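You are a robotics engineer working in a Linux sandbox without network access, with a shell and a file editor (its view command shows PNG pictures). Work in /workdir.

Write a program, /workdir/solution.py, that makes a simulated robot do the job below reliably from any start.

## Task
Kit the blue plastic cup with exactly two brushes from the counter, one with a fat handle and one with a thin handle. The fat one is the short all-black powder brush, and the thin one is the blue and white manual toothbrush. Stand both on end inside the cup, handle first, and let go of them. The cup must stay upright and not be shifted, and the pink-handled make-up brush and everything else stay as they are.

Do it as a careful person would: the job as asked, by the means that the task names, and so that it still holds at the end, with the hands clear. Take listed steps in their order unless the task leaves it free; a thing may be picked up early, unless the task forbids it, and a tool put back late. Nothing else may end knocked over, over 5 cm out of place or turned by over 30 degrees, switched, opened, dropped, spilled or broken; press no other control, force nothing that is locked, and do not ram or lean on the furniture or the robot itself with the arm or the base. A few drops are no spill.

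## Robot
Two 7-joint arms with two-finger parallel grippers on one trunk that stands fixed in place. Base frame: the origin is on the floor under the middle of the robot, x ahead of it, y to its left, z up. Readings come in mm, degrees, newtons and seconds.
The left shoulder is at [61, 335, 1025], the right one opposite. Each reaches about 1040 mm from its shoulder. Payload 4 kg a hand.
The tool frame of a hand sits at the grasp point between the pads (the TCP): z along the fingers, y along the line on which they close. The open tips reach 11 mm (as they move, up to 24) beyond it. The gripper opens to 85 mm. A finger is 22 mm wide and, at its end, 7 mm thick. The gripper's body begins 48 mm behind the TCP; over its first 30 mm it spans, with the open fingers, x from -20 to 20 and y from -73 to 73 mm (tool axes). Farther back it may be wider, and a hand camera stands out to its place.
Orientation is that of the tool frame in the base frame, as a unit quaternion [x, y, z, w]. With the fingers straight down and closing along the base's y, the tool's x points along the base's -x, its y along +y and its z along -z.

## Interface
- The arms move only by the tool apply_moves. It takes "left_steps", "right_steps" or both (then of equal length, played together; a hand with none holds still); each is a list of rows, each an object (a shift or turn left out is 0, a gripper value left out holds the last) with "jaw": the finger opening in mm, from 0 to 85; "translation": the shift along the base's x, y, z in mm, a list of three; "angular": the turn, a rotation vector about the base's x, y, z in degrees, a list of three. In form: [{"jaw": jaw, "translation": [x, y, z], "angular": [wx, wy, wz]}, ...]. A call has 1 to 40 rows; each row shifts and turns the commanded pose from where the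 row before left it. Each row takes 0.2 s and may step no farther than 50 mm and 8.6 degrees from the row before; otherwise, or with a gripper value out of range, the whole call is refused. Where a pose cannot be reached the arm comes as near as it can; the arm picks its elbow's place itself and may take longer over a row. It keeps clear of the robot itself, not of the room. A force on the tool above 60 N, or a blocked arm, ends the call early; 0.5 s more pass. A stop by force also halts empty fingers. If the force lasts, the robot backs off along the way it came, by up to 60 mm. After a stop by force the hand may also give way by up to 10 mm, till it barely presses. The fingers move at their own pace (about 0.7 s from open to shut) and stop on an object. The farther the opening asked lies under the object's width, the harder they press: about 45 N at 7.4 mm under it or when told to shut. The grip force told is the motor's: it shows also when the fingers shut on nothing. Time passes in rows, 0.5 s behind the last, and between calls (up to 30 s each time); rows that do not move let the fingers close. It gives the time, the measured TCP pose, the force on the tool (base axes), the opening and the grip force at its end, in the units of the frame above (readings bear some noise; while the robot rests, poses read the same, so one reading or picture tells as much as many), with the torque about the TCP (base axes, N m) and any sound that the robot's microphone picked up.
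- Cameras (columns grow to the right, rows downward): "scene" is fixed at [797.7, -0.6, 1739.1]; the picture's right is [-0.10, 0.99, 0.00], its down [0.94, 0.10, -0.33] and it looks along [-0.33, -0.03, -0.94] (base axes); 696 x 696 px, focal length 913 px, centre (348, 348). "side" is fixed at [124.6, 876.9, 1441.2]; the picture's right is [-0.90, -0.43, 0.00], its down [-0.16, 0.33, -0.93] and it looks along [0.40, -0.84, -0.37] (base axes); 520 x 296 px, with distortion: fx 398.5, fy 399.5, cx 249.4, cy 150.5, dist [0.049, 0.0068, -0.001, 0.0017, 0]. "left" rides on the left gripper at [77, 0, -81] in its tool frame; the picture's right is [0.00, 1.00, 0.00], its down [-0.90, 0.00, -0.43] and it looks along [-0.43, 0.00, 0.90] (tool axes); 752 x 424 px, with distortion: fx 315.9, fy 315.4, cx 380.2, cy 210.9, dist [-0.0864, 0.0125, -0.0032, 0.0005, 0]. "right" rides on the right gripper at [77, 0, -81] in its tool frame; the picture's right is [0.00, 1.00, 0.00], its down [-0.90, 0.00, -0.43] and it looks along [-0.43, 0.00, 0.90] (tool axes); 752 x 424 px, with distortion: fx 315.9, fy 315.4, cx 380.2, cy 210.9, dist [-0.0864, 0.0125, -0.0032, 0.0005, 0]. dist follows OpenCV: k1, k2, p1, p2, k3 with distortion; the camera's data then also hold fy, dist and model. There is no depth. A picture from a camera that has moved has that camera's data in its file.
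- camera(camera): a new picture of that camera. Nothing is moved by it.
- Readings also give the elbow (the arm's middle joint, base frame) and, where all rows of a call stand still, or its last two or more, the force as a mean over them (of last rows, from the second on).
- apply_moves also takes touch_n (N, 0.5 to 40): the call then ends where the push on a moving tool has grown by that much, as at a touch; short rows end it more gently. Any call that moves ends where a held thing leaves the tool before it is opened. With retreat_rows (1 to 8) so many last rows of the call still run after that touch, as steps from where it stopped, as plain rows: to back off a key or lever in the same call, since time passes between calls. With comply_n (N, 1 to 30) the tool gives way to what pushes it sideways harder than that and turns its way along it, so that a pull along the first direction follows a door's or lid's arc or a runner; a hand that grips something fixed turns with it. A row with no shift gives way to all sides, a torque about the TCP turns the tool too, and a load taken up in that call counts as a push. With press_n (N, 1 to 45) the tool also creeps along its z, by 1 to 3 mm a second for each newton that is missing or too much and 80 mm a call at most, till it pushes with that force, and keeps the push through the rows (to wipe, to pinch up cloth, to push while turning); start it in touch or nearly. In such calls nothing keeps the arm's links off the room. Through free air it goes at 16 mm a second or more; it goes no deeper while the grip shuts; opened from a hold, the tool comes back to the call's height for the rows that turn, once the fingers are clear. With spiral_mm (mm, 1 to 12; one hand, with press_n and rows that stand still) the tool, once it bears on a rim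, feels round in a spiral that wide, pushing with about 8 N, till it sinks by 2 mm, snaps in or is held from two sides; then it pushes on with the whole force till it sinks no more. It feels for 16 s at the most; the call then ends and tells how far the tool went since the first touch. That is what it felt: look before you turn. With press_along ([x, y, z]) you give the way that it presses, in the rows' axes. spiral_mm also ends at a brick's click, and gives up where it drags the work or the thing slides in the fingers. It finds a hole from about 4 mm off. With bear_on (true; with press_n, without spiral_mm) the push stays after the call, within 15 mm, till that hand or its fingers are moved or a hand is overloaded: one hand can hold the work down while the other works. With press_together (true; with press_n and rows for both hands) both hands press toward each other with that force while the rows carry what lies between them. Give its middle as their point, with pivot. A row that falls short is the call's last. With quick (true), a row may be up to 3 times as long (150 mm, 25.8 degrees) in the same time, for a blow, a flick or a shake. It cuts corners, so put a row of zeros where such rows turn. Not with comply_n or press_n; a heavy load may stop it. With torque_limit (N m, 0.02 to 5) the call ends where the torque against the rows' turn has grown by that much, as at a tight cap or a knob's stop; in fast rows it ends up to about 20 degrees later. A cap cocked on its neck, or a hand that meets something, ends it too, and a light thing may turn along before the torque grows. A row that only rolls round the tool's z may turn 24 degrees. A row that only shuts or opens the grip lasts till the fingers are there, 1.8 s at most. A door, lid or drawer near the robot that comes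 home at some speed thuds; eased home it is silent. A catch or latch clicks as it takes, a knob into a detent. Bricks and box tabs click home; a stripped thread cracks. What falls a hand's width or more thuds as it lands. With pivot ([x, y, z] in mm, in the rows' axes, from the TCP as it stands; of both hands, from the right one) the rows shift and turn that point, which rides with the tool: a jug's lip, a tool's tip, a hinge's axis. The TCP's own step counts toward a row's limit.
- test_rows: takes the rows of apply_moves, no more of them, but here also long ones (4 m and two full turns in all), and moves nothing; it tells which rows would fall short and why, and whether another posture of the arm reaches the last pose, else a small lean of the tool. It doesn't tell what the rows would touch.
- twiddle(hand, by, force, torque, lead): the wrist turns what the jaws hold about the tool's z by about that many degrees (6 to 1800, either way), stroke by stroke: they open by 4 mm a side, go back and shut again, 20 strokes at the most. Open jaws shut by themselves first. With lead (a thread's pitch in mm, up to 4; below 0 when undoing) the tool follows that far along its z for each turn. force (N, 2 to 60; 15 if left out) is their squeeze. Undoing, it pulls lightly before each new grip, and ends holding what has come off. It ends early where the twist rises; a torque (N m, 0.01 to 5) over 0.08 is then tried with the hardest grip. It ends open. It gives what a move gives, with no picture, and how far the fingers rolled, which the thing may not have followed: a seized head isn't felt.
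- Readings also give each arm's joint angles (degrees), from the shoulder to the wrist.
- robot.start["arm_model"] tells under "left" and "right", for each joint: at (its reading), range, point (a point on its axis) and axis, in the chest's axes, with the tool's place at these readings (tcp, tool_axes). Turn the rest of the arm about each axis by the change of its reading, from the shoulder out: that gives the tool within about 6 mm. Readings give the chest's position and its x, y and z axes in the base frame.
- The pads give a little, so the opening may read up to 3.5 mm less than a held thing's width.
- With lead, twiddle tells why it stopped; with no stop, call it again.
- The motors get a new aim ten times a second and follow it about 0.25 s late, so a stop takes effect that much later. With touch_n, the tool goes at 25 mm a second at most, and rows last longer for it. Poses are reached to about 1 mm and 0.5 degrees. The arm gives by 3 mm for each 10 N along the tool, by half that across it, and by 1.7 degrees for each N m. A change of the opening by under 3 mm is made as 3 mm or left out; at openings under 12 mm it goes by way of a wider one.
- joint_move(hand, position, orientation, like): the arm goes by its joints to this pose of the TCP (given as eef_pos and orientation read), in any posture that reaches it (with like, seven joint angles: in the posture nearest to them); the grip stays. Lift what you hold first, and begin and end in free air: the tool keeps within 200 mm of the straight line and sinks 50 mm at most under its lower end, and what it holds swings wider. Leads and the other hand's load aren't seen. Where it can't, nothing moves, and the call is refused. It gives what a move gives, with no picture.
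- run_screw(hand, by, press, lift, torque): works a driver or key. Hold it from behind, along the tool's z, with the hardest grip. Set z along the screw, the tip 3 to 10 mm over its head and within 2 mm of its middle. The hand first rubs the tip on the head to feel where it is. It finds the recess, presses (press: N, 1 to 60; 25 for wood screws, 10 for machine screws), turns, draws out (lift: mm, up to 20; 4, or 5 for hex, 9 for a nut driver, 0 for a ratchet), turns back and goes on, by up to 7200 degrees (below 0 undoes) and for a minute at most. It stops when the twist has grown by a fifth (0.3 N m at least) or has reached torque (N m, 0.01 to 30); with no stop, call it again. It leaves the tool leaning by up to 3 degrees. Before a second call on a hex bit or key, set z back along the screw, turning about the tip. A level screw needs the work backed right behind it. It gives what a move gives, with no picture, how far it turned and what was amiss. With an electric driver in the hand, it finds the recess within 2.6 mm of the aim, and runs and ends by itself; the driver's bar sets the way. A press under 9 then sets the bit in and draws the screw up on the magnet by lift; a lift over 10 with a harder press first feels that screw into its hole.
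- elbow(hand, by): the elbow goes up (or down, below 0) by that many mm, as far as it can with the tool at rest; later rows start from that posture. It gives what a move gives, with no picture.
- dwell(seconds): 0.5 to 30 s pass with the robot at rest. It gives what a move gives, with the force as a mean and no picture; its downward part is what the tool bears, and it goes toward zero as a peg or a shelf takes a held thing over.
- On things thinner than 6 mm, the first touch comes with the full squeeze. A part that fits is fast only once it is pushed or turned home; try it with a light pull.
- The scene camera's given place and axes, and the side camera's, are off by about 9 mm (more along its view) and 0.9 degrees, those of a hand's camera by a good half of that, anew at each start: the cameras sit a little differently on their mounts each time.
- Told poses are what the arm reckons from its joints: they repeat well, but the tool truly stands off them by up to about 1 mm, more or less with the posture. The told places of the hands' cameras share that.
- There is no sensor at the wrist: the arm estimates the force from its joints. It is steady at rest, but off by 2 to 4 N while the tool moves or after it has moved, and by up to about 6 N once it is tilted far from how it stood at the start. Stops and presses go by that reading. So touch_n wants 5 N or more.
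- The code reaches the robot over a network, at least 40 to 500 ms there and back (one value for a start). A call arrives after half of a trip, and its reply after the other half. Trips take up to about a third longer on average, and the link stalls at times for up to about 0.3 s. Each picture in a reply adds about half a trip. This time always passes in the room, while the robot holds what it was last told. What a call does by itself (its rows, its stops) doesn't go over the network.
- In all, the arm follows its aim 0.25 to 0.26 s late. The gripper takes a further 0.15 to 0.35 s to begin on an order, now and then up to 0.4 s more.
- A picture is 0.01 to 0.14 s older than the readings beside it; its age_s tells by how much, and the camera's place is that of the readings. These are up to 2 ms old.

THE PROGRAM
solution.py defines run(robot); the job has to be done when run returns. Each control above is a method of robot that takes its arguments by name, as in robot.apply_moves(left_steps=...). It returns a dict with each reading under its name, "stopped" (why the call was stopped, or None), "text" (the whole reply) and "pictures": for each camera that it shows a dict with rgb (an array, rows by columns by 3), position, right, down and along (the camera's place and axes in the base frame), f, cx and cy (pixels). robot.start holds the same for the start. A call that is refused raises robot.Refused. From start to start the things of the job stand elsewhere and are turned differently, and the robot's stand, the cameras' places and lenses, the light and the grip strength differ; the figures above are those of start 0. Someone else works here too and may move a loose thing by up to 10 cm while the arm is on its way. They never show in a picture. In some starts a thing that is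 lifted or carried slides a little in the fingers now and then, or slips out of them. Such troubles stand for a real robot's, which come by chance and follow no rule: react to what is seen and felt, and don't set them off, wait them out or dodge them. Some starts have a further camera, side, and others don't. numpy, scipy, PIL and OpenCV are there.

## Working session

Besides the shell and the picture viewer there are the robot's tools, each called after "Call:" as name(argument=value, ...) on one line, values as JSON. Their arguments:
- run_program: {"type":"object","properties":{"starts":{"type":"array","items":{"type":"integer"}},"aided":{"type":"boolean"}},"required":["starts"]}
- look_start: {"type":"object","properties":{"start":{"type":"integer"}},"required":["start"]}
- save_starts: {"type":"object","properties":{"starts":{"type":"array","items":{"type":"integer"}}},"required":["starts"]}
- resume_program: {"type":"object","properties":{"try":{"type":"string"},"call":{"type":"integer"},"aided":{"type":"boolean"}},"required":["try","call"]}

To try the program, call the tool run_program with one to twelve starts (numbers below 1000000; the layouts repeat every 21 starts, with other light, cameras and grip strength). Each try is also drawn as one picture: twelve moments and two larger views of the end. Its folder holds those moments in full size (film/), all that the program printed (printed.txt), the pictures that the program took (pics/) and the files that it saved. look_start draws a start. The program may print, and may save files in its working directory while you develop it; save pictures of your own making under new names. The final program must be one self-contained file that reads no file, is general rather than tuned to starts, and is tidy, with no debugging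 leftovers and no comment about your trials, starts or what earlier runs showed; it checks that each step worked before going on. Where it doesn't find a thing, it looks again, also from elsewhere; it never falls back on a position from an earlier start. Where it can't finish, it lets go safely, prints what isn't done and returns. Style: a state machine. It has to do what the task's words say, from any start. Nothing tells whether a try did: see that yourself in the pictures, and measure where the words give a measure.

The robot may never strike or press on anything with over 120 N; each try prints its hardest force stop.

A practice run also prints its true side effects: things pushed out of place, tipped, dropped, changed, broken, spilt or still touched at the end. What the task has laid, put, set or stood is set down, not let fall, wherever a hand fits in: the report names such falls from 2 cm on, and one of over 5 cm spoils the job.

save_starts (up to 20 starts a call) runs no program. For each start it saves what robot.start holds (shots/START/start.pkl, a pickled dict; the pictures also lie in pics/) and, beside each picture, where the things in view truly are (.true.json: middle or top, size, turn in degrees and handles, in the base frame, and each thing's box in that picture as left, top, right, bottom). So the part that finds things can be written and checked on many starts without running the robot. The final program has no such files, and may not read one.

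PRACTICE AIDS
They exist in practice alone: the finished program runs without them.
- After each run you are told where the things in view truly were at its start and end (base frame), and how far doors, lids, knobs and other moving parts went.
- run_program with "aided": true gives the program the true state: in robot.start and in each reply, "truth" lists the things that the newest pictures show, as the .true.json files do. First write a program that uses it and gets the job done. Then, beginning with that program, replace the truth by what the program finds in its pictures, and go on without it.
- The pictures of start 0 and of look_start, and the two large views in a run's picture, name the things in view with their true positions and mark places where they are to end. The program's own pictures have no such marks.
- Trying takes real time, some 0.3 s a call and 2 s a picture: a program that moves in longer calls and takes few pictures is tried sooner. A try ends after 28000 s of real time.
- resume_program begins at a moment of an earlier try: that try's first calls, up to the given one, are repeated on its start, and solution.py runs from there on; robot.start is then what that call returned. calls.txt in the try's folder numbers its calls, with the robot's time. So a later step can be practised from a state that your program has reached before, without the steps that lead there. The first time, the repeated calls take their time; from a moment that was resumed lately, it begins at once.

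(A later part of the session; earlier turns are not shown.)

Call:
run_program(starts=[13,0,10,18,2,34], aided=true)

```text
start 13: the program ran to its end; ended at 179 s after 98 calls; force stops 0; side effects: none; picture: runs/011_start13/film.png
truly, at the start (base frame, mm): toothbrush middle [697.0, 93.0, 866.0], turned -11.0 degrees; beaker top [774.0, -205.0, 864.0], turned -81.0 degrees; powder brush middle [664.0, -120.0, 872.0], turned -91.0 degrees; plastic cup middle [774.0, -205.0, 910.0], turned -81.0 degrees; makeup brush middle [675.0, -28.0, 876.0], turned 0.0 degrees
truly, at the end (base frame, mm): toothbrush middle [762.0, -218.0, 942.0], turned -67.0 degrees; beaker top [774.0, -205.0, 864.0], turned -81.0 degrees; powder brush middle [783.0, -205.0, 926.0], turned 119.0 degrees
truly, parts that move: top vanity drawer slides from 0 (shut) to 575 (open) mm: 0 at the start, 0 to 0 on the way, 0 at the end; second vanity drawer slides from 0 (shut) to 575 (open) mm: 0 at the start, 0 to 0 on the way, 0 at the end; toothbrush button slides from 0 (shut) to 2 (open) mm: -0 at the start, -0 to -0 on the way, -0 at the end; dryer switch slides from 0 (shut) to 16 (open) mm: -0 at the start, -0 to -0 on the way, -0 at the end
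The powder brush stands in the cup.
The toothbrush stands in the cup.

start 0: the program ran to its end; ended at 223 s after 124 calls; force stops 0; side effects: none; picture: runs/011_start0/film.png
truly, at the start (base frame, mm): toothbrush middle [697.0, 43.0, 866.0], turned -11.0 degrees; beaker top [762.0, -9.0, 864.0], turned 93.0 degrees; powder brush middle [664.0, -170.0, 872.0], turned -91.0 degrees; makeup brush middle [675.0, -78.0, 876.0], turned 0.0 degrees
truly, at the end (base frame, mm): toothbrush middle [764.0, -34.0, 950.0], turned -50.0 degrees; beaker top [763.0, -9.0, 864.0], turned 93.0 degrees; powder brush middle [770.0, -6.0, 926.0], turned 83.0 degrees
truly, parts that move: top vanity drawer slides from 0 (shut) to 575 (open) mm: 0 at the start, 0 to 0 on the way, 0 at the end; second vanity drawer slides from 0 (shut) to 575 (open) mm: 0 at the start, 0 to 0 on the way, 0 at the end; dryer switch slides from 0 (shut) to 16 (open) mm: -0 at the start, -0 to -0 on the way, -0 at the end
The powder brush stands in the cup.
The toothbrush stands in the cup.

start 10: the program ran to its end; ended at 255 s after 147 calls; force stops 0; side effects: none; picture: runs/011_start10/film.png
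truly, at the start (base frame, mm): toothbrush middle [697.0, 93.0, 866.0], turned -11.0 degrees; beaker top [812.0, -114.0, 864.0], turned -177.0 degrees; powder brush middle [664.0, -120.0, 872.0], turned -91.0 degrees; makeup brush middle [675.0, -28.0, 876.0], turned 0.0 degrees
truly, at the end (base frame, mm): toothbrush middle [800.0, -128.0, 942.0], turned -58.0 degrees; beaker top [812.0, -114.0, 864.0], turned -177.0 degrees; powder brush middle [820.0, -111.0, 926.0], turned 125.0 degrees
truly, parts that move: top vanity drawer slides from 0 (shut) to 575 (open) mm: 0 at the start, 0 to 0 on the way, 0 at the end; dryer switch slides from 0 (shut) to 16 (open) mm: -0 at the start, -0 to -0 on the way, -0 at the end; toothbrush button slides from 0 (shut) to 2 (open) mm: -0 at the start, -0 to -0 on the way, -0 at the end
Setback in SURVEY: the right hand fell short
Setback in SURVEY: the right hand fell short
Setback in SURVEY: the right hand fell short
Setback in SURVEY: the right hand fell short
Setback in SURVEY: the right hand fell short
The powder brush stands in the cup.
The toothbrush stands in the cup.

start 18: the program ran to its end; ended at 247 s after 139 calls; force stops 0; side effects: none; picture: runs/011_start18/film.png
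truly, at the start (base frame, mm): toothbrush middle [747.0, 93.0, 866.0], turned -11.0 degrees; beaker top [808.0, 151.0, 864.0], turned -96.0 degrees; powder brush middle [714.0, -120.0, 872.0], turned -91.0 degrees; plastic cup middle [808.0, 151.0, 910.0], turned -96.0 degrees
truly, at the end (base frame, mm): toothbrush middle [815.0, 174.0, 940.0], turned -52.0 degrees; beaker top [808.0, 151.0, 864.0], turned -96.0 degrees; powder brush middle [819.0, 148.0, 926.0], turned 50.0 degrees
truly, parts that move: top vanity drawer slides from 0 (shut) to 575 (open) mm: 0 at the start, 0 to 0 on the way, 0 at the end; second vanity drawer slides from 0 (shut) to 575 (open) mm: 0 at the start, 0 to 0 on the way, 0 at the end; dryer switch slides from 0 (shut) to 16 (open) mm: -0 at the start, -0 to -0 on the way, -0 at the end
The powder brush stands in the cup.
The toothbrush stands in the cup.

start 2: the program ran to its end; ended at 186 s after 106 calls; force stops 0; side effects: none; picture: runs/011_start2/film.png
truly, at the start (base frame, mm): toothbrush middle [747.0, 93.0, 866.0], turned -11.0 degrees; beaker top [758.0, 250.0, 864.0], turned 151.0 degrees; powder brush middle [714.0, -120.0, 872.0], turned -91.0 degrees; makeup brush middle [725.0, -28.0, 876.0], turned 0.0 degrees; plastic cup middle [758.0, 250.0, 910.0], turned 151.0 degrees
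truly, at the end (base frame, mm): toothbrush middle [759.0, 274.0, 940.0], turned -8.0 degrees; beaker top [758.0, 250.0, 864.0], turned 151.0 degrees; powder brush middle [769.0, 249.0, 926.0], turned 48.0 degrees
truly, parts that move: top vanity drawer slides from 0 (shut) to 575 (open) mm: 0 at the start, 0 to 0 on the way, 0 at the end; dryer switch slides from 0 (shut) to 16 (open) mm: -0 at the start, -0 to -0 on the way, -0 at the end
The powder brush stands in the cup.
The toothbrush stands in the cup.

start 34: the program ran to its end; ended at 284 s after 150 calls; force stops 0; side effects: none; picture: runs/011_start34/film.png
truly, at the start (base frame, mm): toothbrush middle [697.0, 93.0, 866.0], turned -11.0 degrees; beaker top [774.0, -205.0, 864.0], turned -81.0 degrees; powder brush middle [664.0, -120.0, 872.0], turned -91.0 degrees
truly, at the end (base frame, mm): toothbrush middle [761.0, -217.0, 942.0], turned -65.0 degrees; beaker top [774.0, -205.0, 864.0], turned -81.0 degrees; powder brush middle [785.0, -206.0, 926.0], turned 123.0 degrees
truly, parts that move: top vanity drawer slides from 0 (shut) to 575 (open) mm: 0 at the start, 0 to 0 on the way, 0 at the end; second vanity drawer slides from 0 (shut) to 575 (open) mm: 0 at the start, 0 to 0 on the way, 0 at the end; dryer switch slides from 0 (shut) to 16 (open) mm: -0 at the start, -0 to -0 on the way, -0 at the end; toothbrush button slides from 0 (shut) to 2 (open) mm: -0 at the start, -0 to -0 on the way, -0 at the end
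The powder brush stands in the cup.
The toothbrush stands in the cup.
```

```bash
cd /workdir; for s in 0 10; do echo == $s; cut -c1-250 runs/011_start$s/dev.txt | grep -v 'stopped in row.*changed by'; done
```

```text
== 0
SURVEY None t=0.0 pic#0
     cup 0.0 [760.6  -9.7 860.3] share 0.84 n 141 err [-1.4 -0.7  0.3]
     lying True [ 661.  -171.2  872.7] -179.7 err [-3.  -1.2  0.7] tilt 86.4 true 86 [0.86, 0.38, 0.46, 0.53, 0.22, 0.16, 0.29, 0.27]
PLAN powder brush t=19.5 pic#6
     ('right', False, 87, 40, 0) room 34.2
APPROACH powder brush t=32.3 pic#6
     cup 0.4 [760.1  -9.8 860.3] share 0.97 n 74 err [-1.9 -0.8  0.3]
     lying True [ 660.  -170.8  872.3] -179.9 err [-4.  -0.8  0.3] tilt 86.4 true 86 [0.99, 0.49, 0.33, 0.33, 0.39, 0.26, 0.35, 0.25]
     cup 0.5 [759.9 -10.  860.8] share 0.98 n 141 err [-2.1 -1.   0.8]
     lying True [ 661.4 -170.4  872.3] -179.9 err [-2.6 -0.4  0.3] tilt 86.4 true 86 [0.93, 0.36, 0.59, 0.24, 0.33, 0.23, 0.44, 0.37]
TAKE powder brush t=39.3 pic#8
     touch_down 859.9632689730391 [ 0.4  0.3 -2.3] counter 860.3
     lies_at True [-0.   0.2  1. ] 0.83 n134 s112
     gap 18.5 tcp [ 640.9 -170.5  940.1] F [0.0, -0.8, 0.3] off 
CARRY powder brush t=48.9 pic#9
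     way 4.1 az 43 [-9.9 -2.5  3.6 13.3  2.  15.6] q [-4.8, 56.3, -73.2, 56.2, 59.1, 57.5, 174.0]
AIM powder brush t=61.9 pic#9
     cup 1.8 [760.9  -8.5 860.5] share 0.82 n 120 err [-1.1  0.5  0.5]
     held 1.8 [ 0.3  0.3 -0.3  0.3 -0.4  0.2  0.2  0.1] 0.70 n73 s51 / [-0.6  1.6  0.4  0.2 -0.5  0.1  0.4  0. ] 0.75 n83 s63 err [-1.2  0.8  3.1] tilt 1.7 true 2
     test_rows: right hand would fall short: row 1, 7 (row 1: joint 7 at its end (1 is at the shoulder); short by 4.0 mm and 2.0 degrees; another posture of the arm reaches the last pose)
     way 4.1 az 43 [-9.9 -2.5  3.6 13.3  2.  15.6] q [-4.8, 56.3, -73.2, 56.2, 59.1, 57.5, 174.0]
CARRY powder brush t=61.9 pic#11
     test_rows: right hand would fall short: row 2 (row 2: joint 7 at its end (1 is at the shoulder); short by 6.0 mm and 3.0 degrees; another posture of the arm reaches the last pose)
     test_rows: right hand would fall short: row 1, 2, 3, 4, 5, 6, 7, 8, 9, 10, 11, 12, 24, 25, 26, 27 (row 1: joint 7 at its end (1 is at the shoulder); short by 4.0 mm and 2.0 degrees; another posture of the arm reaches the last pose)
     way 4.4 az 7 [-14.3   1.8   6.5  16.3  -1.1  11.2] q [13.5, 54.6, -55.1, 39.9, 62.8, 72.2, 140.3]
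AIM powder brush t=74.1 pic#11
     cup 1.2 [762.1  -8.8 860.3] share 0.71 n 104 err [0.1 0.2 0.3]
     held 2.4 [ 0.  -0.5 -0.   0.4 -0.5  0.2  0.2 -0. ] 0.71 n75 s53 / [ 0.2 -1.1 -0.2 -2.4 -0.8  0.  -0.4  0.1] 0.75 n89 s67 err [-0.1  0.6  0.7] tilt 4.2 true 4
     way 4.3 az 7 [-14.3   1.8   6.5  16.3  -1.1  11.2] q [14.1, 55.3, -55.5, 37.0, 62.0, 73.8, 142.1]
LOWER powder brush t=76.3 pic#13
     cup 1.9 [760.2  -8.1 860.2] share 0.65 n 121 err [-1.8  0.9  0.2]
     held 3.6 [ 0.2 -0.1 -0.1  0.4 -0.1  0.1 -0.1  0. ] 0.86 n79 s68 / [ 0.4  0.2 -0.3  4.1  0.5  0.3  0.3 -0. ] 0.98 n89 s87 err [0.2 1.2 4.4] tilt 11.9 true 12
     gap 18.5 tcp [759.3  -8.5 957.4] F [-1.1, 0.5, 1.7] off [-0.2  0.7  0.4]
RELEASE powder brush t=83.1 pic#15
VERIFY powder brush t=87.9 pic#15
     cup 1.5 [761.5  -8.8 860. ] share 0.72 n 177 err [-1.5  0.2 -0. ]
     standing powder brush True [-11.2   1.1  20.2   5.8   2.    5.5] 0.55 n70 s39 / [-7.9  0.7 20.3  5.7  1.4 -5.2] 0.65 n80 s52 err [1.9 1.2 0.7] tilt 16.8 true 19
SURVEY powder brush t=99.2 pic#18
     cup 1.1 [761.   -9.7 860.1] share 0.90 n 123 err [-2.  -0.7  0.1]
     lying True [699.2  41.4 866.4] 90.0 err [ 2.2 -1.6  0.4] tilt 90.0 true 89 [0.76, 0.43, 0.58, 0.62, 0.11, 0.14, 0.1, 0.13]
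PLAN toothbrush t=106.2 pic#20
     ('left', False, 128, 48, 0) room 43.2
APPROACH toothbrush t=120.9 pic#20
     cup 1.7 [762.5  -8.9 860. ] share 0.83 n 48 err [-0.5  0.1 -0. ]
     lying True [700.5  42.3 866.5] 90.1 err [ 3.5 -0.7  0.5] tilt 90.0 true 89 [0.87, 0.49, 0.29, 0.32, 0.21, 0.26, 0.22, 0.22]
     cup 0.8 [762.6  -8.1 860. ] share 0.76 n 90 err [-0.4  0.9 -0. ]
     lying True [700.7  42.2 866.5] 90.0 err [ 3.7 -0.8  0.5] tilt 90.0 true 89 [0.77, 0.39]
TAKE toothbrush t=130.8 pic#22
     touch_down 864.536783368447 [-0.1 -0.6  3.3] counter 860.0
     lies_at False [1.  3.  0.1] 0.01 n3 s0
     gap 27.7 tcp [700.8  87.2 891. ] F [-1.5, 0.0, -2.0] off 
APPROACH toothbrush t=137.5 pic#23
     cup 4.8 [761.2  -7.2 864.5] share 0.95 n 56 err [-1.8  1.8  4.5]
     lying True [725.5  94.9 871. ] 92.1 err [ 3.5 -1.1  5. ] tilt 90.0 true 89 [0.9, 0.44, 0.31, 0.35, 0.27, 0.24, 0.25, 0.24]
PLAN toothbrush t=141.8 pic#24
     ('left', False, 128, 48, 0) room 77.5
APPROACH toothbrush t=141.8 pic#24
     cup 0.9 [760.8  -6.4 864.5] share 0.86 n 49 err [-2.2  2.6  4.5]
     lying True [725.6  95.9 871. ] 92.2 err [ 3.6 -0.1  5. ] tilt 90.0 true 89 [0.39, 0.4, 0.43, 0.33, 0.89, 0.49, 0.15, 0.19]
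     cup 1.3 [761.9  -5.7 864.5] share 0.97 n 87 err [-1.1  3.3  4.5]
     lying True [725.7  95.3 871. ] 92.1 err [ 3.7 -0.7  5. ] tilt 90.0 true 89 [0.82, 0.5]
TAKE toothbrush t=159.0 pic#26
     touch_down 860.0885085755502 [-0.6  0.5 -5.7] counter 864.5
     lies_at True [0.2 0.6 0.9] 0.67 n172 s116
     gap 5.9 tcp [724.6 139.9 938.6] F [-1.9, 1.0, -1.7] off 
CARRY toothbrush t=169.0 pic#27
     way 2.6 az -44 [12.  -9.1  2.1  1.8 -2.8  1.8] q [29.7, 33.9, 17.7, 61.2, -38.7, 45.0, -135.7]
AIM toothbrush t=183.3 pic#27
     cup 6.0 [761.4  -9.7 860.1] share 1.00 n 55 err [-1.6 -0.7  0.1]
     held 1.3 [-0.3 -0.9  0.3  0.3  0.6 -0.3 -0.8 -0.2] 0.78 n196 s154 / [-0.2 -1.2  0.4  1.6  0.7 -0.2 -1.  -0.6] 0.78 n193 s151 err [-3.6 -2.3 -0.3] tilt 3.7 true 176
     standing powder brush False [-7.4  0.6 23.2  7.4  0.3  3.4] 0.74 n25 s18 / [-10.9   3.5  23.2   7.5   0.5   4.3] 0.83 n29 s24 err [1.8 0.2 0.8] tilt 16.8 true 19
     way 3.0 az -44 [12.  -9.1  2.1  1.8 -2.8  1.8] q [30.8, 35.1, 19.0, 59.2, -37.6, 46.8, -139.0]
LOWER toothbrush t=188.8 pic#29
     cup 0.4 [761.6  -9.8 860.4] share 0.77 n 86 err [-1.4 -0.8  0.4]
     held 0.6 [ 0.   0.1 -0.   0.2 -0.1 -0.4 -0.  -0. ] 0.67 n135 s90 / [ 0.   0.2 -0.   0.2 -0.1 -0.4  0.1 -0. ] 0.67 n136 s92 err [-3.3 -2.1 -0. ] tilt 3.1 true 177
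     gap 5.9 tcp [748.5 -19.8 998. ] F [-0.2, 0.6, -3.0] off [-0.4 -0.8  0.1]
RELEASE toothbrush t=199.9 pic#31
VERIFY toothbrush t=204.8 pic#31
     cup 0.7 [761.6  -9.1 860.5] share 0.91 n 192 err [-1.4 -0.1  0.5]
     standing powder brush True [-7.3 -0.4 19.5  5.2  1.  -5.8] 0.64 n76 s49 / [-8.7 -3.7 20.   4.8  1.3 -0.4] 0.66 n81 s54 err [1.7 0.1 1. ] tilt 16.1 true 19
     standing toothbrush True [  1.9 -15.8  -1.4 -28.2  -0.4  -5.2] 0.82 n138 s113 / [  1.8  13.2  -1.1 -18.6  -0.4   3.1] 0.37 n71 s26 err [-3.4 -2.  -0.2] tilt 7.6 true 173
SURVEY toothbrush t=215.3 pic#34
FINISH toothbrush t=215.3 pic#34
real 308 cpu 56
== 10
SURVEY None t=0.0 pic#0
     cup 0.0 [ 811.3 -115.1  860.7] share 0.99 n 160 err [-0.7 -1.1  0.7]
     lying True [ 661.6 -121.   872.8] -179.9 err [-2.4 -1.   0.8] tilt 86.4 true 86 [0.89, 0.41, 0.4, 0.37, 0.19, 0.23, 0.32, 0.32]
PLAN powder brush t=20.9 pic#6
     ('right', False, 87, 40, 0) room 33.5
APPROACH powder brush t=34.2 pic#6
     cup 0.8 [ 810.6 -115.   860.8] share 0.99 n 66 err [-1.4 -1.   0.8]
     lying True [ 660.7 -120.9  872.7] -179.9 err [-3.3 -0.9  0.7] tilt 86.4 true 86 [1.0, 0.58, 0.33, 0.34, 0.36, 0.4, 0.41, 0.33]
     cup 1.7 [ 808.9 -115.1  860.8] share 0.98 n 82 err [-3.1 -1.1  0.8]
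     lying True [ 661.4 -121.2  872.8] -179.9 err [-2.6 -1.2  0.8] tilt 86.4 true 86 [0.94, 0.42, 0.29, 0.36, 0.21, 0.16, 0.57, 0.28]
TAKE powder brush t=42.5 pic#8
     touch_down 858.5660206721751 [-0.  -0.4 -4.1] counter 860.7
     lies_at True [0.5 0.2 1.4] 0.81 n135 s109
     gap 19.7 tcp [ 641.7 -121.4  935. ] F [-0.5, 2.9, -1.9] off 
CARRY powder brush t=53.1 pic#9
     way 4.4 az 34 [-8.4 -2.9  4.6 12.7  2.2 15.6] q [-12.6, 57.7, -74.4, 54.8, 61.2, 57.7, 173.6]
AIM powder brush t=66.7 pic#9
     cup 3.5 [ 811.7 -114.2  859.1] share 0.81 n 112 err [-0.3 -0.2 -0.9]
     held 4.8 [ 0.3  0.9 -0.2 -0.3  0.4  0.1 -0.2  0. ] 0.59 n60 s35 / [-0.4  3.2  0.3 -0.5  0.6  0.1 -0.4  0. ] 0.80 n88 s70 err [ 0.5 -0.9  1. ] tilt 1.4 true 2
     way 4.7 az 34 [-8.4 -2.9  4.6 12.7  2.2 15.6] q [-14.9, 57.5, -74.6, 58.9, 62.6, 52.8, 173.1]
LOWER powder brush t=69.5 pic#11
     cup 2.1 [ 810.5 -115.8  858.9] share 0.74 n 144 err [-1.5 -1.8 -1.1]
     held 3.0 [ 0.1 -0.  -0.1  0.2 -0.3 -0.1  0.1 -0.1] 0.89 n70 s62 / [ 0.1 -0.3 -0.1  2.3 -1.1 -0.1  0.6 -0.1] 0.98 n79 s77 err [ 1.4 -0.2  2.9] tilt 6.7 true 7
     gap 18.3 tcp [ 810.6 -115.5  952.4] F [0.9, 2.1, 1.6] off [ 0.2 -0.8 -0.4]
RELEASE powder brush t=78.4 pic#13
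VERIFY powder brush t=83.9 pic#13
     test_rows: right hand would fall short: row 1 (row 1: joint 7 at its end (1 is at the shoulder); short by 12.0 mm and 0.0 degrees; another posture of the arm reaches the last pose)
     test_rows: right hand would fall short: row 1, 2, 3, 4, 5, 6, 7, 8, 9, 10, 11, 12, 13, 14, 15, 16, 17, 18, 19, 20, 21, 22 (row 1: joint 7 at its end (1 is at the shoulder); short by 12.0 mm and 0.0 degrees; another posture of the arm reaches the
     cup 1.3 [ 811.7 -115.4  858.6] share 0.78 n 131 err [-0.3 -1.4 -1.4]
     standing powder brush True [-0.6 -5.2 16.  15.4  1.8 -0.5] 0.82 n67 s55 / [-3.6 -8.1 15.8 15.3  2.2 -2.5] 0.76 n58 s44 err [2.9 0.8 0. ] tilt 15.6 true 17
SURVEY powder brush t=91.6 pic#15
     test_rows: right hand would fall short: row 2 (row 2: joint 7 at its end (1 is at the shoulder); short by 20.0 mm and 0.0 degrees; another posture of the arm reaches the last pose)
     test_rows: right hand would fall short: row 2, 3, 4, 5, 6, 7, 8, 9, 10, 11, 12, 13, 14, 15, 16, 17, 18, 19, 20, 21, 22, 23 (row 2: joint 7 at its end (1 is at the shoulder); short by 20.0 mm and 0.0 degrees; another posture of the arm reaches th
     test_rows: right hand would fall short: row 1, 2, 3 (row 1: joint 7 at its end (1 is at the shoulder); short by 13.0 mm and 0.0 degrees; another posture of the arm reaches the last pose)
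     test_rows: right hand would fall short: row 1, 2, 3, 6, 7, 8, 9, 10, 11, 12, 13, 14, 15, 16, 17, 18, 19, 20, 21, 22, 23, 24, 25 (row 1: joint 7 at its end (1 is at the shoulder); short by 13.0 mm and 0.0 degrees; another posture of the arm reach
RECOVER toothbrush t=95.1 pic#15
SURVEY toothbrush t=96.3 pic#15
     test_rows: right hand would fall short: row 1 (row 1: joint 7 at its end (1 is at the shoulder); short by 15.0 mm and 0.0 degrees; another posture of the arm reaches the last pose)
     test_rows: right hand would fall short: row 1, 2, 3, 4, 5, 6, 7, 8, 9, 10, 11, 12, 13, 14, 15, 16, 17, 18, 19, 20, 21, 22 (row 1: joint 7 at its end (1 is at the shoulder); short by 15.0 mm and 0.0 degrees; another posture of the arm reaches the
     test_rows: right hand would fall short: row 1, 2 (row 1: joint 7 at its end (1 is at the shoulder); short by 33.0 mm and 0.0 degrees; another posture of the arm reaches the last pose)
     test_rows: right hand would fall short: row 1, 2, 5, 6, 7, 8, 9, 10, 11, 12, 13, 14, 15, 16, 17, 18, 19, 20, 21, 22, 23, 24 (row 1: joint 7 at its end (1 is at the shoulder); short by 33.0 mm and 0.0 degrees; another posture of the arm reaches t
RECOVER toothbrush t=98.3 pic#15
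SURVEY toothbrush t=99.4 pic#15
     test_rows: right hand would fall short: row 1 (row 1: joint 7 at its end (1 is at the shoulder); short by 12.0 mm and 0.0 degrees; another posture of the arm reaches the last pose)
     test_rows: right hand would fall short: row 1, 2, 3, 4, 5, 6, 7, 8, 9, 10, 11, 12, 13, 14, 15, 16, 17, 18, 19, 20, 21, 22 (row 1: joint 7 at its end (1 is at the shoulder); short by 12.0 mm and 0.0 degrees; another posture of the arm reaches the
     test_rows: right hand would fall short: row 1, 2 (row 1: joint 7 at its end (1 is at the shoulder); short by 33.0 mm and 0.0 degrees; another posture of the arm reaches the last pose)
     test_rows: right hand would fall short: row 1, 2, 5, 6, 7, 8, 9, 10, 11, 12, 13, 14, 15, 16, 17, 18, 19, 20, 21, 22, 23, 24 (row 1: joint 7 at its end (1 is at the shoulder); short by 33.0 mm and 0.0 degrees; another posture of the arm reaches t
RECOVER toothbrush t=101.4 pic#15
SURVEY toothbrush t=102.5 pic#15
     test_rows: right hand would fall short: row 1 (row 1: joint 7 at its end (1 is at the shoulder); short by 8.0 mm and 0.0 degrees; another posture of the arm reaches the last pose)
     test_rows: right hand would fall short: row 1, 2, 3, 4, 5, 6, 7, 8, 9, 10, 11, 12, 13, 14, 15, 16, 17, 18, 19, 20, 21, 22 (row 1: joint 7 at its end (1 is at the shoulder); short by 8.0 mm and 0.0 degrees; another posture of the arm reaches the 
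     test_rows: right hand would fall short: row 1, 2 (row 1: joint 7 at its end (1 is at the shoulder); short by 32.0 mm and 0.0 degrees; another posture of the arm reaches the last pose)
     test_rows: right hand would fall short: row 1, 2, 5, 6, 7, 8, 9, 10, 11, 12, 13, 14, 15, 16, 17, 18, 19, 20, 21, 22, 23, 24 (row 1: joint 7 at its end (1 is at the shoulder); short by 32.0 mm and 0.0 degrees; another posture of the arm reaches t
RECOVER toothbrush t=104.4 pic#15
SURVEY toothbrush t=105.5 pic#15
     test_rows: right hand would fall short: row 1 (row 1: joint 7 at its end (1 is at the shoulder); short by 5.0 mm and 0.0 degrees; another posture of the arm reaches the last pose)
     test_rows: right hand would fall short: row 1, 2, 3, 4, 5, 6, 7, 8, 9, 10, 11, 12, 13, 14, 15, 16, 17, 18, 19, 20, 21, 22 (row 1: joint 7 at its end (1 is at the shoulder); short by 5.0 mm and 0.0 degrees; another posture of the arm reaches the 
     test_rows: right hand would fall short: row 1, 2 (row 1: joint 7 at its end (1 is at the shoulder); short by 31.0 mm and 0.0 degrees; another posture of the arm reaches the last pose)
     test_rows: right hand would fall short: row 1, 2, 5, 6, 7, 8, 9, 10, 11, 12, 13, 14, 15, 16, 17, 18, 19, 20, 21, 22, 23, 24 (row 1: joint 7 at its end (1 is at the shoulder); short by 31.0 mm and 0.0 degrees; another posture of the arm reaches t
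RECOVER toothbrush t=107.4 pic#15
SURVEY toothbrush t=108.5 pic#15
     cup 0.5 [ 811.9 -115.7  858.9] share 0.95 n 125 err [-0.1 -1.7 -1.1]
     lying True [699.5  92.7 865.1] 90.4 err [ 2.5 -0.3 -0.9] tilt 90.0 true 89 [0.53, 0.39, 0.12, 0.09, 0.09, 0.09, 0.03, 0.05]
PLAN toothbrush t=118.7 pic#17
     ('left', False, 128, 48, 0) room 96.7
APPROACH toothbrush t=133.6 pic#17
     cup 0.5 [ 812.2 -115.4  858.6] share 1.00 n 57 err [ 0.2 -1.4 -1.4]
     lying True [699.8  92.5 865.1] 90.3 err [ 2.8 -0.5 -0.9] tilt 90.0 true 89 [0.84, 0.47, 0.27, 0.28, 0.23, 0.3, 0.16, 0.17]
     cup None [ 812.2 -115.4  858.6] share 1.00 n 29 
     lying False [0.92, 0.42, 0.47, 0.45, 0.53, 1.0, 0.03, 0.03]
SURVEY toothbrush t=144.3 pic#19
     cup 1.7 [ 812.5 -117.1  858.7] share 0.89 n 118 err [ 0.5 -3.1 -1.3]
     lying True [748.9 121.  865. ] 91.9 err [ 2.9 -0.  -1. ] tilt 90.0 true 89 [0.62, 0.38, 0.09, 0.14, 0.12, 0.09, 0.04, 0.05]
PLAN toothbrush t=156.3 pic#21
     ('left', False, 128, 48, 0) room 59.5
APPROACH toothbrush t=170.0 pic#21
     cup 1.4 [ 812.1 -115.8  858.6] share 1.00 n 56 err [ 0.1 -1.8 -1.4]
     lying True [748.6 121.3 865.1] 91.9 err [ 2.6  0.3 -0.9] tilt 90.0 true 89 [0.8, 0.5, 0.3, 0.29, 0.31, 0.37, 0.17, 0.16]
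     cup None [ 812.1 -115.8  858.6]  
     lying True [749.1 121.8 865.1] 91.8 err [ 3.1  0.8 -0.9] tilt 90.0 true 89 [0.12, 0.16, 0.79, 0.35, 0.11, 0.13]
TAKE toothbrush t=180.7 pic#23
     touch_down 860.3482052117188 [0.2 0.5 0.5] counter 858.6
     lies_at True [-0.2 -0.2  0.1] 0.71 n158 s113
     gap 6.1 tcp [747.5 167.1 941.6] F [0.1, 2.2, 2.3] off 
CARRY toothbrush t=192.5 pic#24
     way 2.5 az -49 [-16.7   0.8   2.    3.3  -8.6   3.2] q [34.8, 44.0, 15.4, 43.9, -28.5, 46.9, -144.6]
AIM toothbrush t=205.7 pic#24
     cup 1.8 [ 812.2 -115.2  860.2] share 0.79 n 69 err [ 0.2 -1.2  0.2]
     held 7.6 [-0.2 -0.1  0.2  0.5 -1.1 -0.8  0.9  0.1] 0.57 n134 s76 / [-0.3 -2.4  0.2  0.7 -1.8 -0.8  1.8  0.1] 0.85 n197 s167 err [-2.1 -3.5  0.9] tilt 9.4 true 170
     standing powder brush True [-0.1 -4.3 15.7 15.1  0.8 -0. ] 0.52 n32 s17 / [ -2.5 -10.6  15.1  14.9   0.9   1. ] 0.59 n35 s21 err [3.3 1.1 0.9] tilt 14.7 true 17
     way 2.5 az -49 [-16.7   0.8   2.    3.3  -8.6   3.2] q [34.8, 46.1, 17.1, 37.7, -27.1, 53.7, -148.1]
AIM toothbrush t=212.3 pic#26
     cup 0.1 [ 812.2 -115.3  860.2] share 0.80 n 71 err [ 0.2 -1.3  0.2]
     held 0.7 [-0.1 -0.1  0.1  0.1 -0.   0.3 -0.1  0.2] 0.85 n200 s170 / [-0.1 -0.1  0.   0.2  0.   0.3 -0.1  0.4] 0.85 n199 s169 err [-1.7 -3.7 -0.2] tilt 8.6 true 171
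     standing powder brush True [-0.1 -4.4 15.  15.3  0.1 -1.9] 0.56 n38 s21 / [  0.2 -10.5  14.5  15.2   0.6  -3.8] 0.58 n38 s22 err [2.9 1.1 0.3] tilt 14.5 true 17
     way 2.6 az -49 [-16.7   0.8   2.    3.3  -8.6   3.2] q [35.0, 45.8, 17.4, 38.0, -26.9, 53.4, -148.6]
LOWER toothbrush t=218.6 pic#28
     cup 0.4 [ 811.8 -115.4  860.2] share 0.74 n 106 err [-0.2 -1.4  0.2]
     held 1.2 [-0.1  0.5  0.1 -0.2  0.1  0.1  0.  -0.1] 0.75 n124 s93 / [ 0.   0.9 -0.1 -0.5 -0.1  0.3  0.1  0.3] 0.74 n119 s89 err [-1.8 -3.5  0.5] tilt 9.3 true 171
     gap 6.1 tcp [ 778.1 -104.   996.9] F [0.9, 3.5, 4.5] off [ 0.4 -0.  -0.3]
RELEASE toothbrush t=229.8 pic#30
VERIFY toothbrush t=235.1 pic#30
     cup 0.4 [ 812.  -115.1  860.4] share 0.86 n 172 err [-0.  -1.1  0.4]
     standing powder brush True [-1.8 -2.  15.5 13.7  0.2 -0.3] 0.62 n63 s39 / [-10.5  -2.5  15.9  13.7   0.8   6.1] 0.61 n64 s39 err [1.4 4.1 0.8] tilt 13.7 true 18
     standing toothbrush True [ -5.7  15.9 -17.7 -25.7  -1.1  22. ] 0.59 n93 s55 / [  8.   13.9 -15.1 -26.2  -0.2   8.2] 0.46 n77 s36 err [-3.5 -5.   0.3] tilt 24.0 true 152
SURVEY toothbrush t=246.3 pic#33
FINISH toothbrush t=246.3 pic#33
real 338 cpu 59
```

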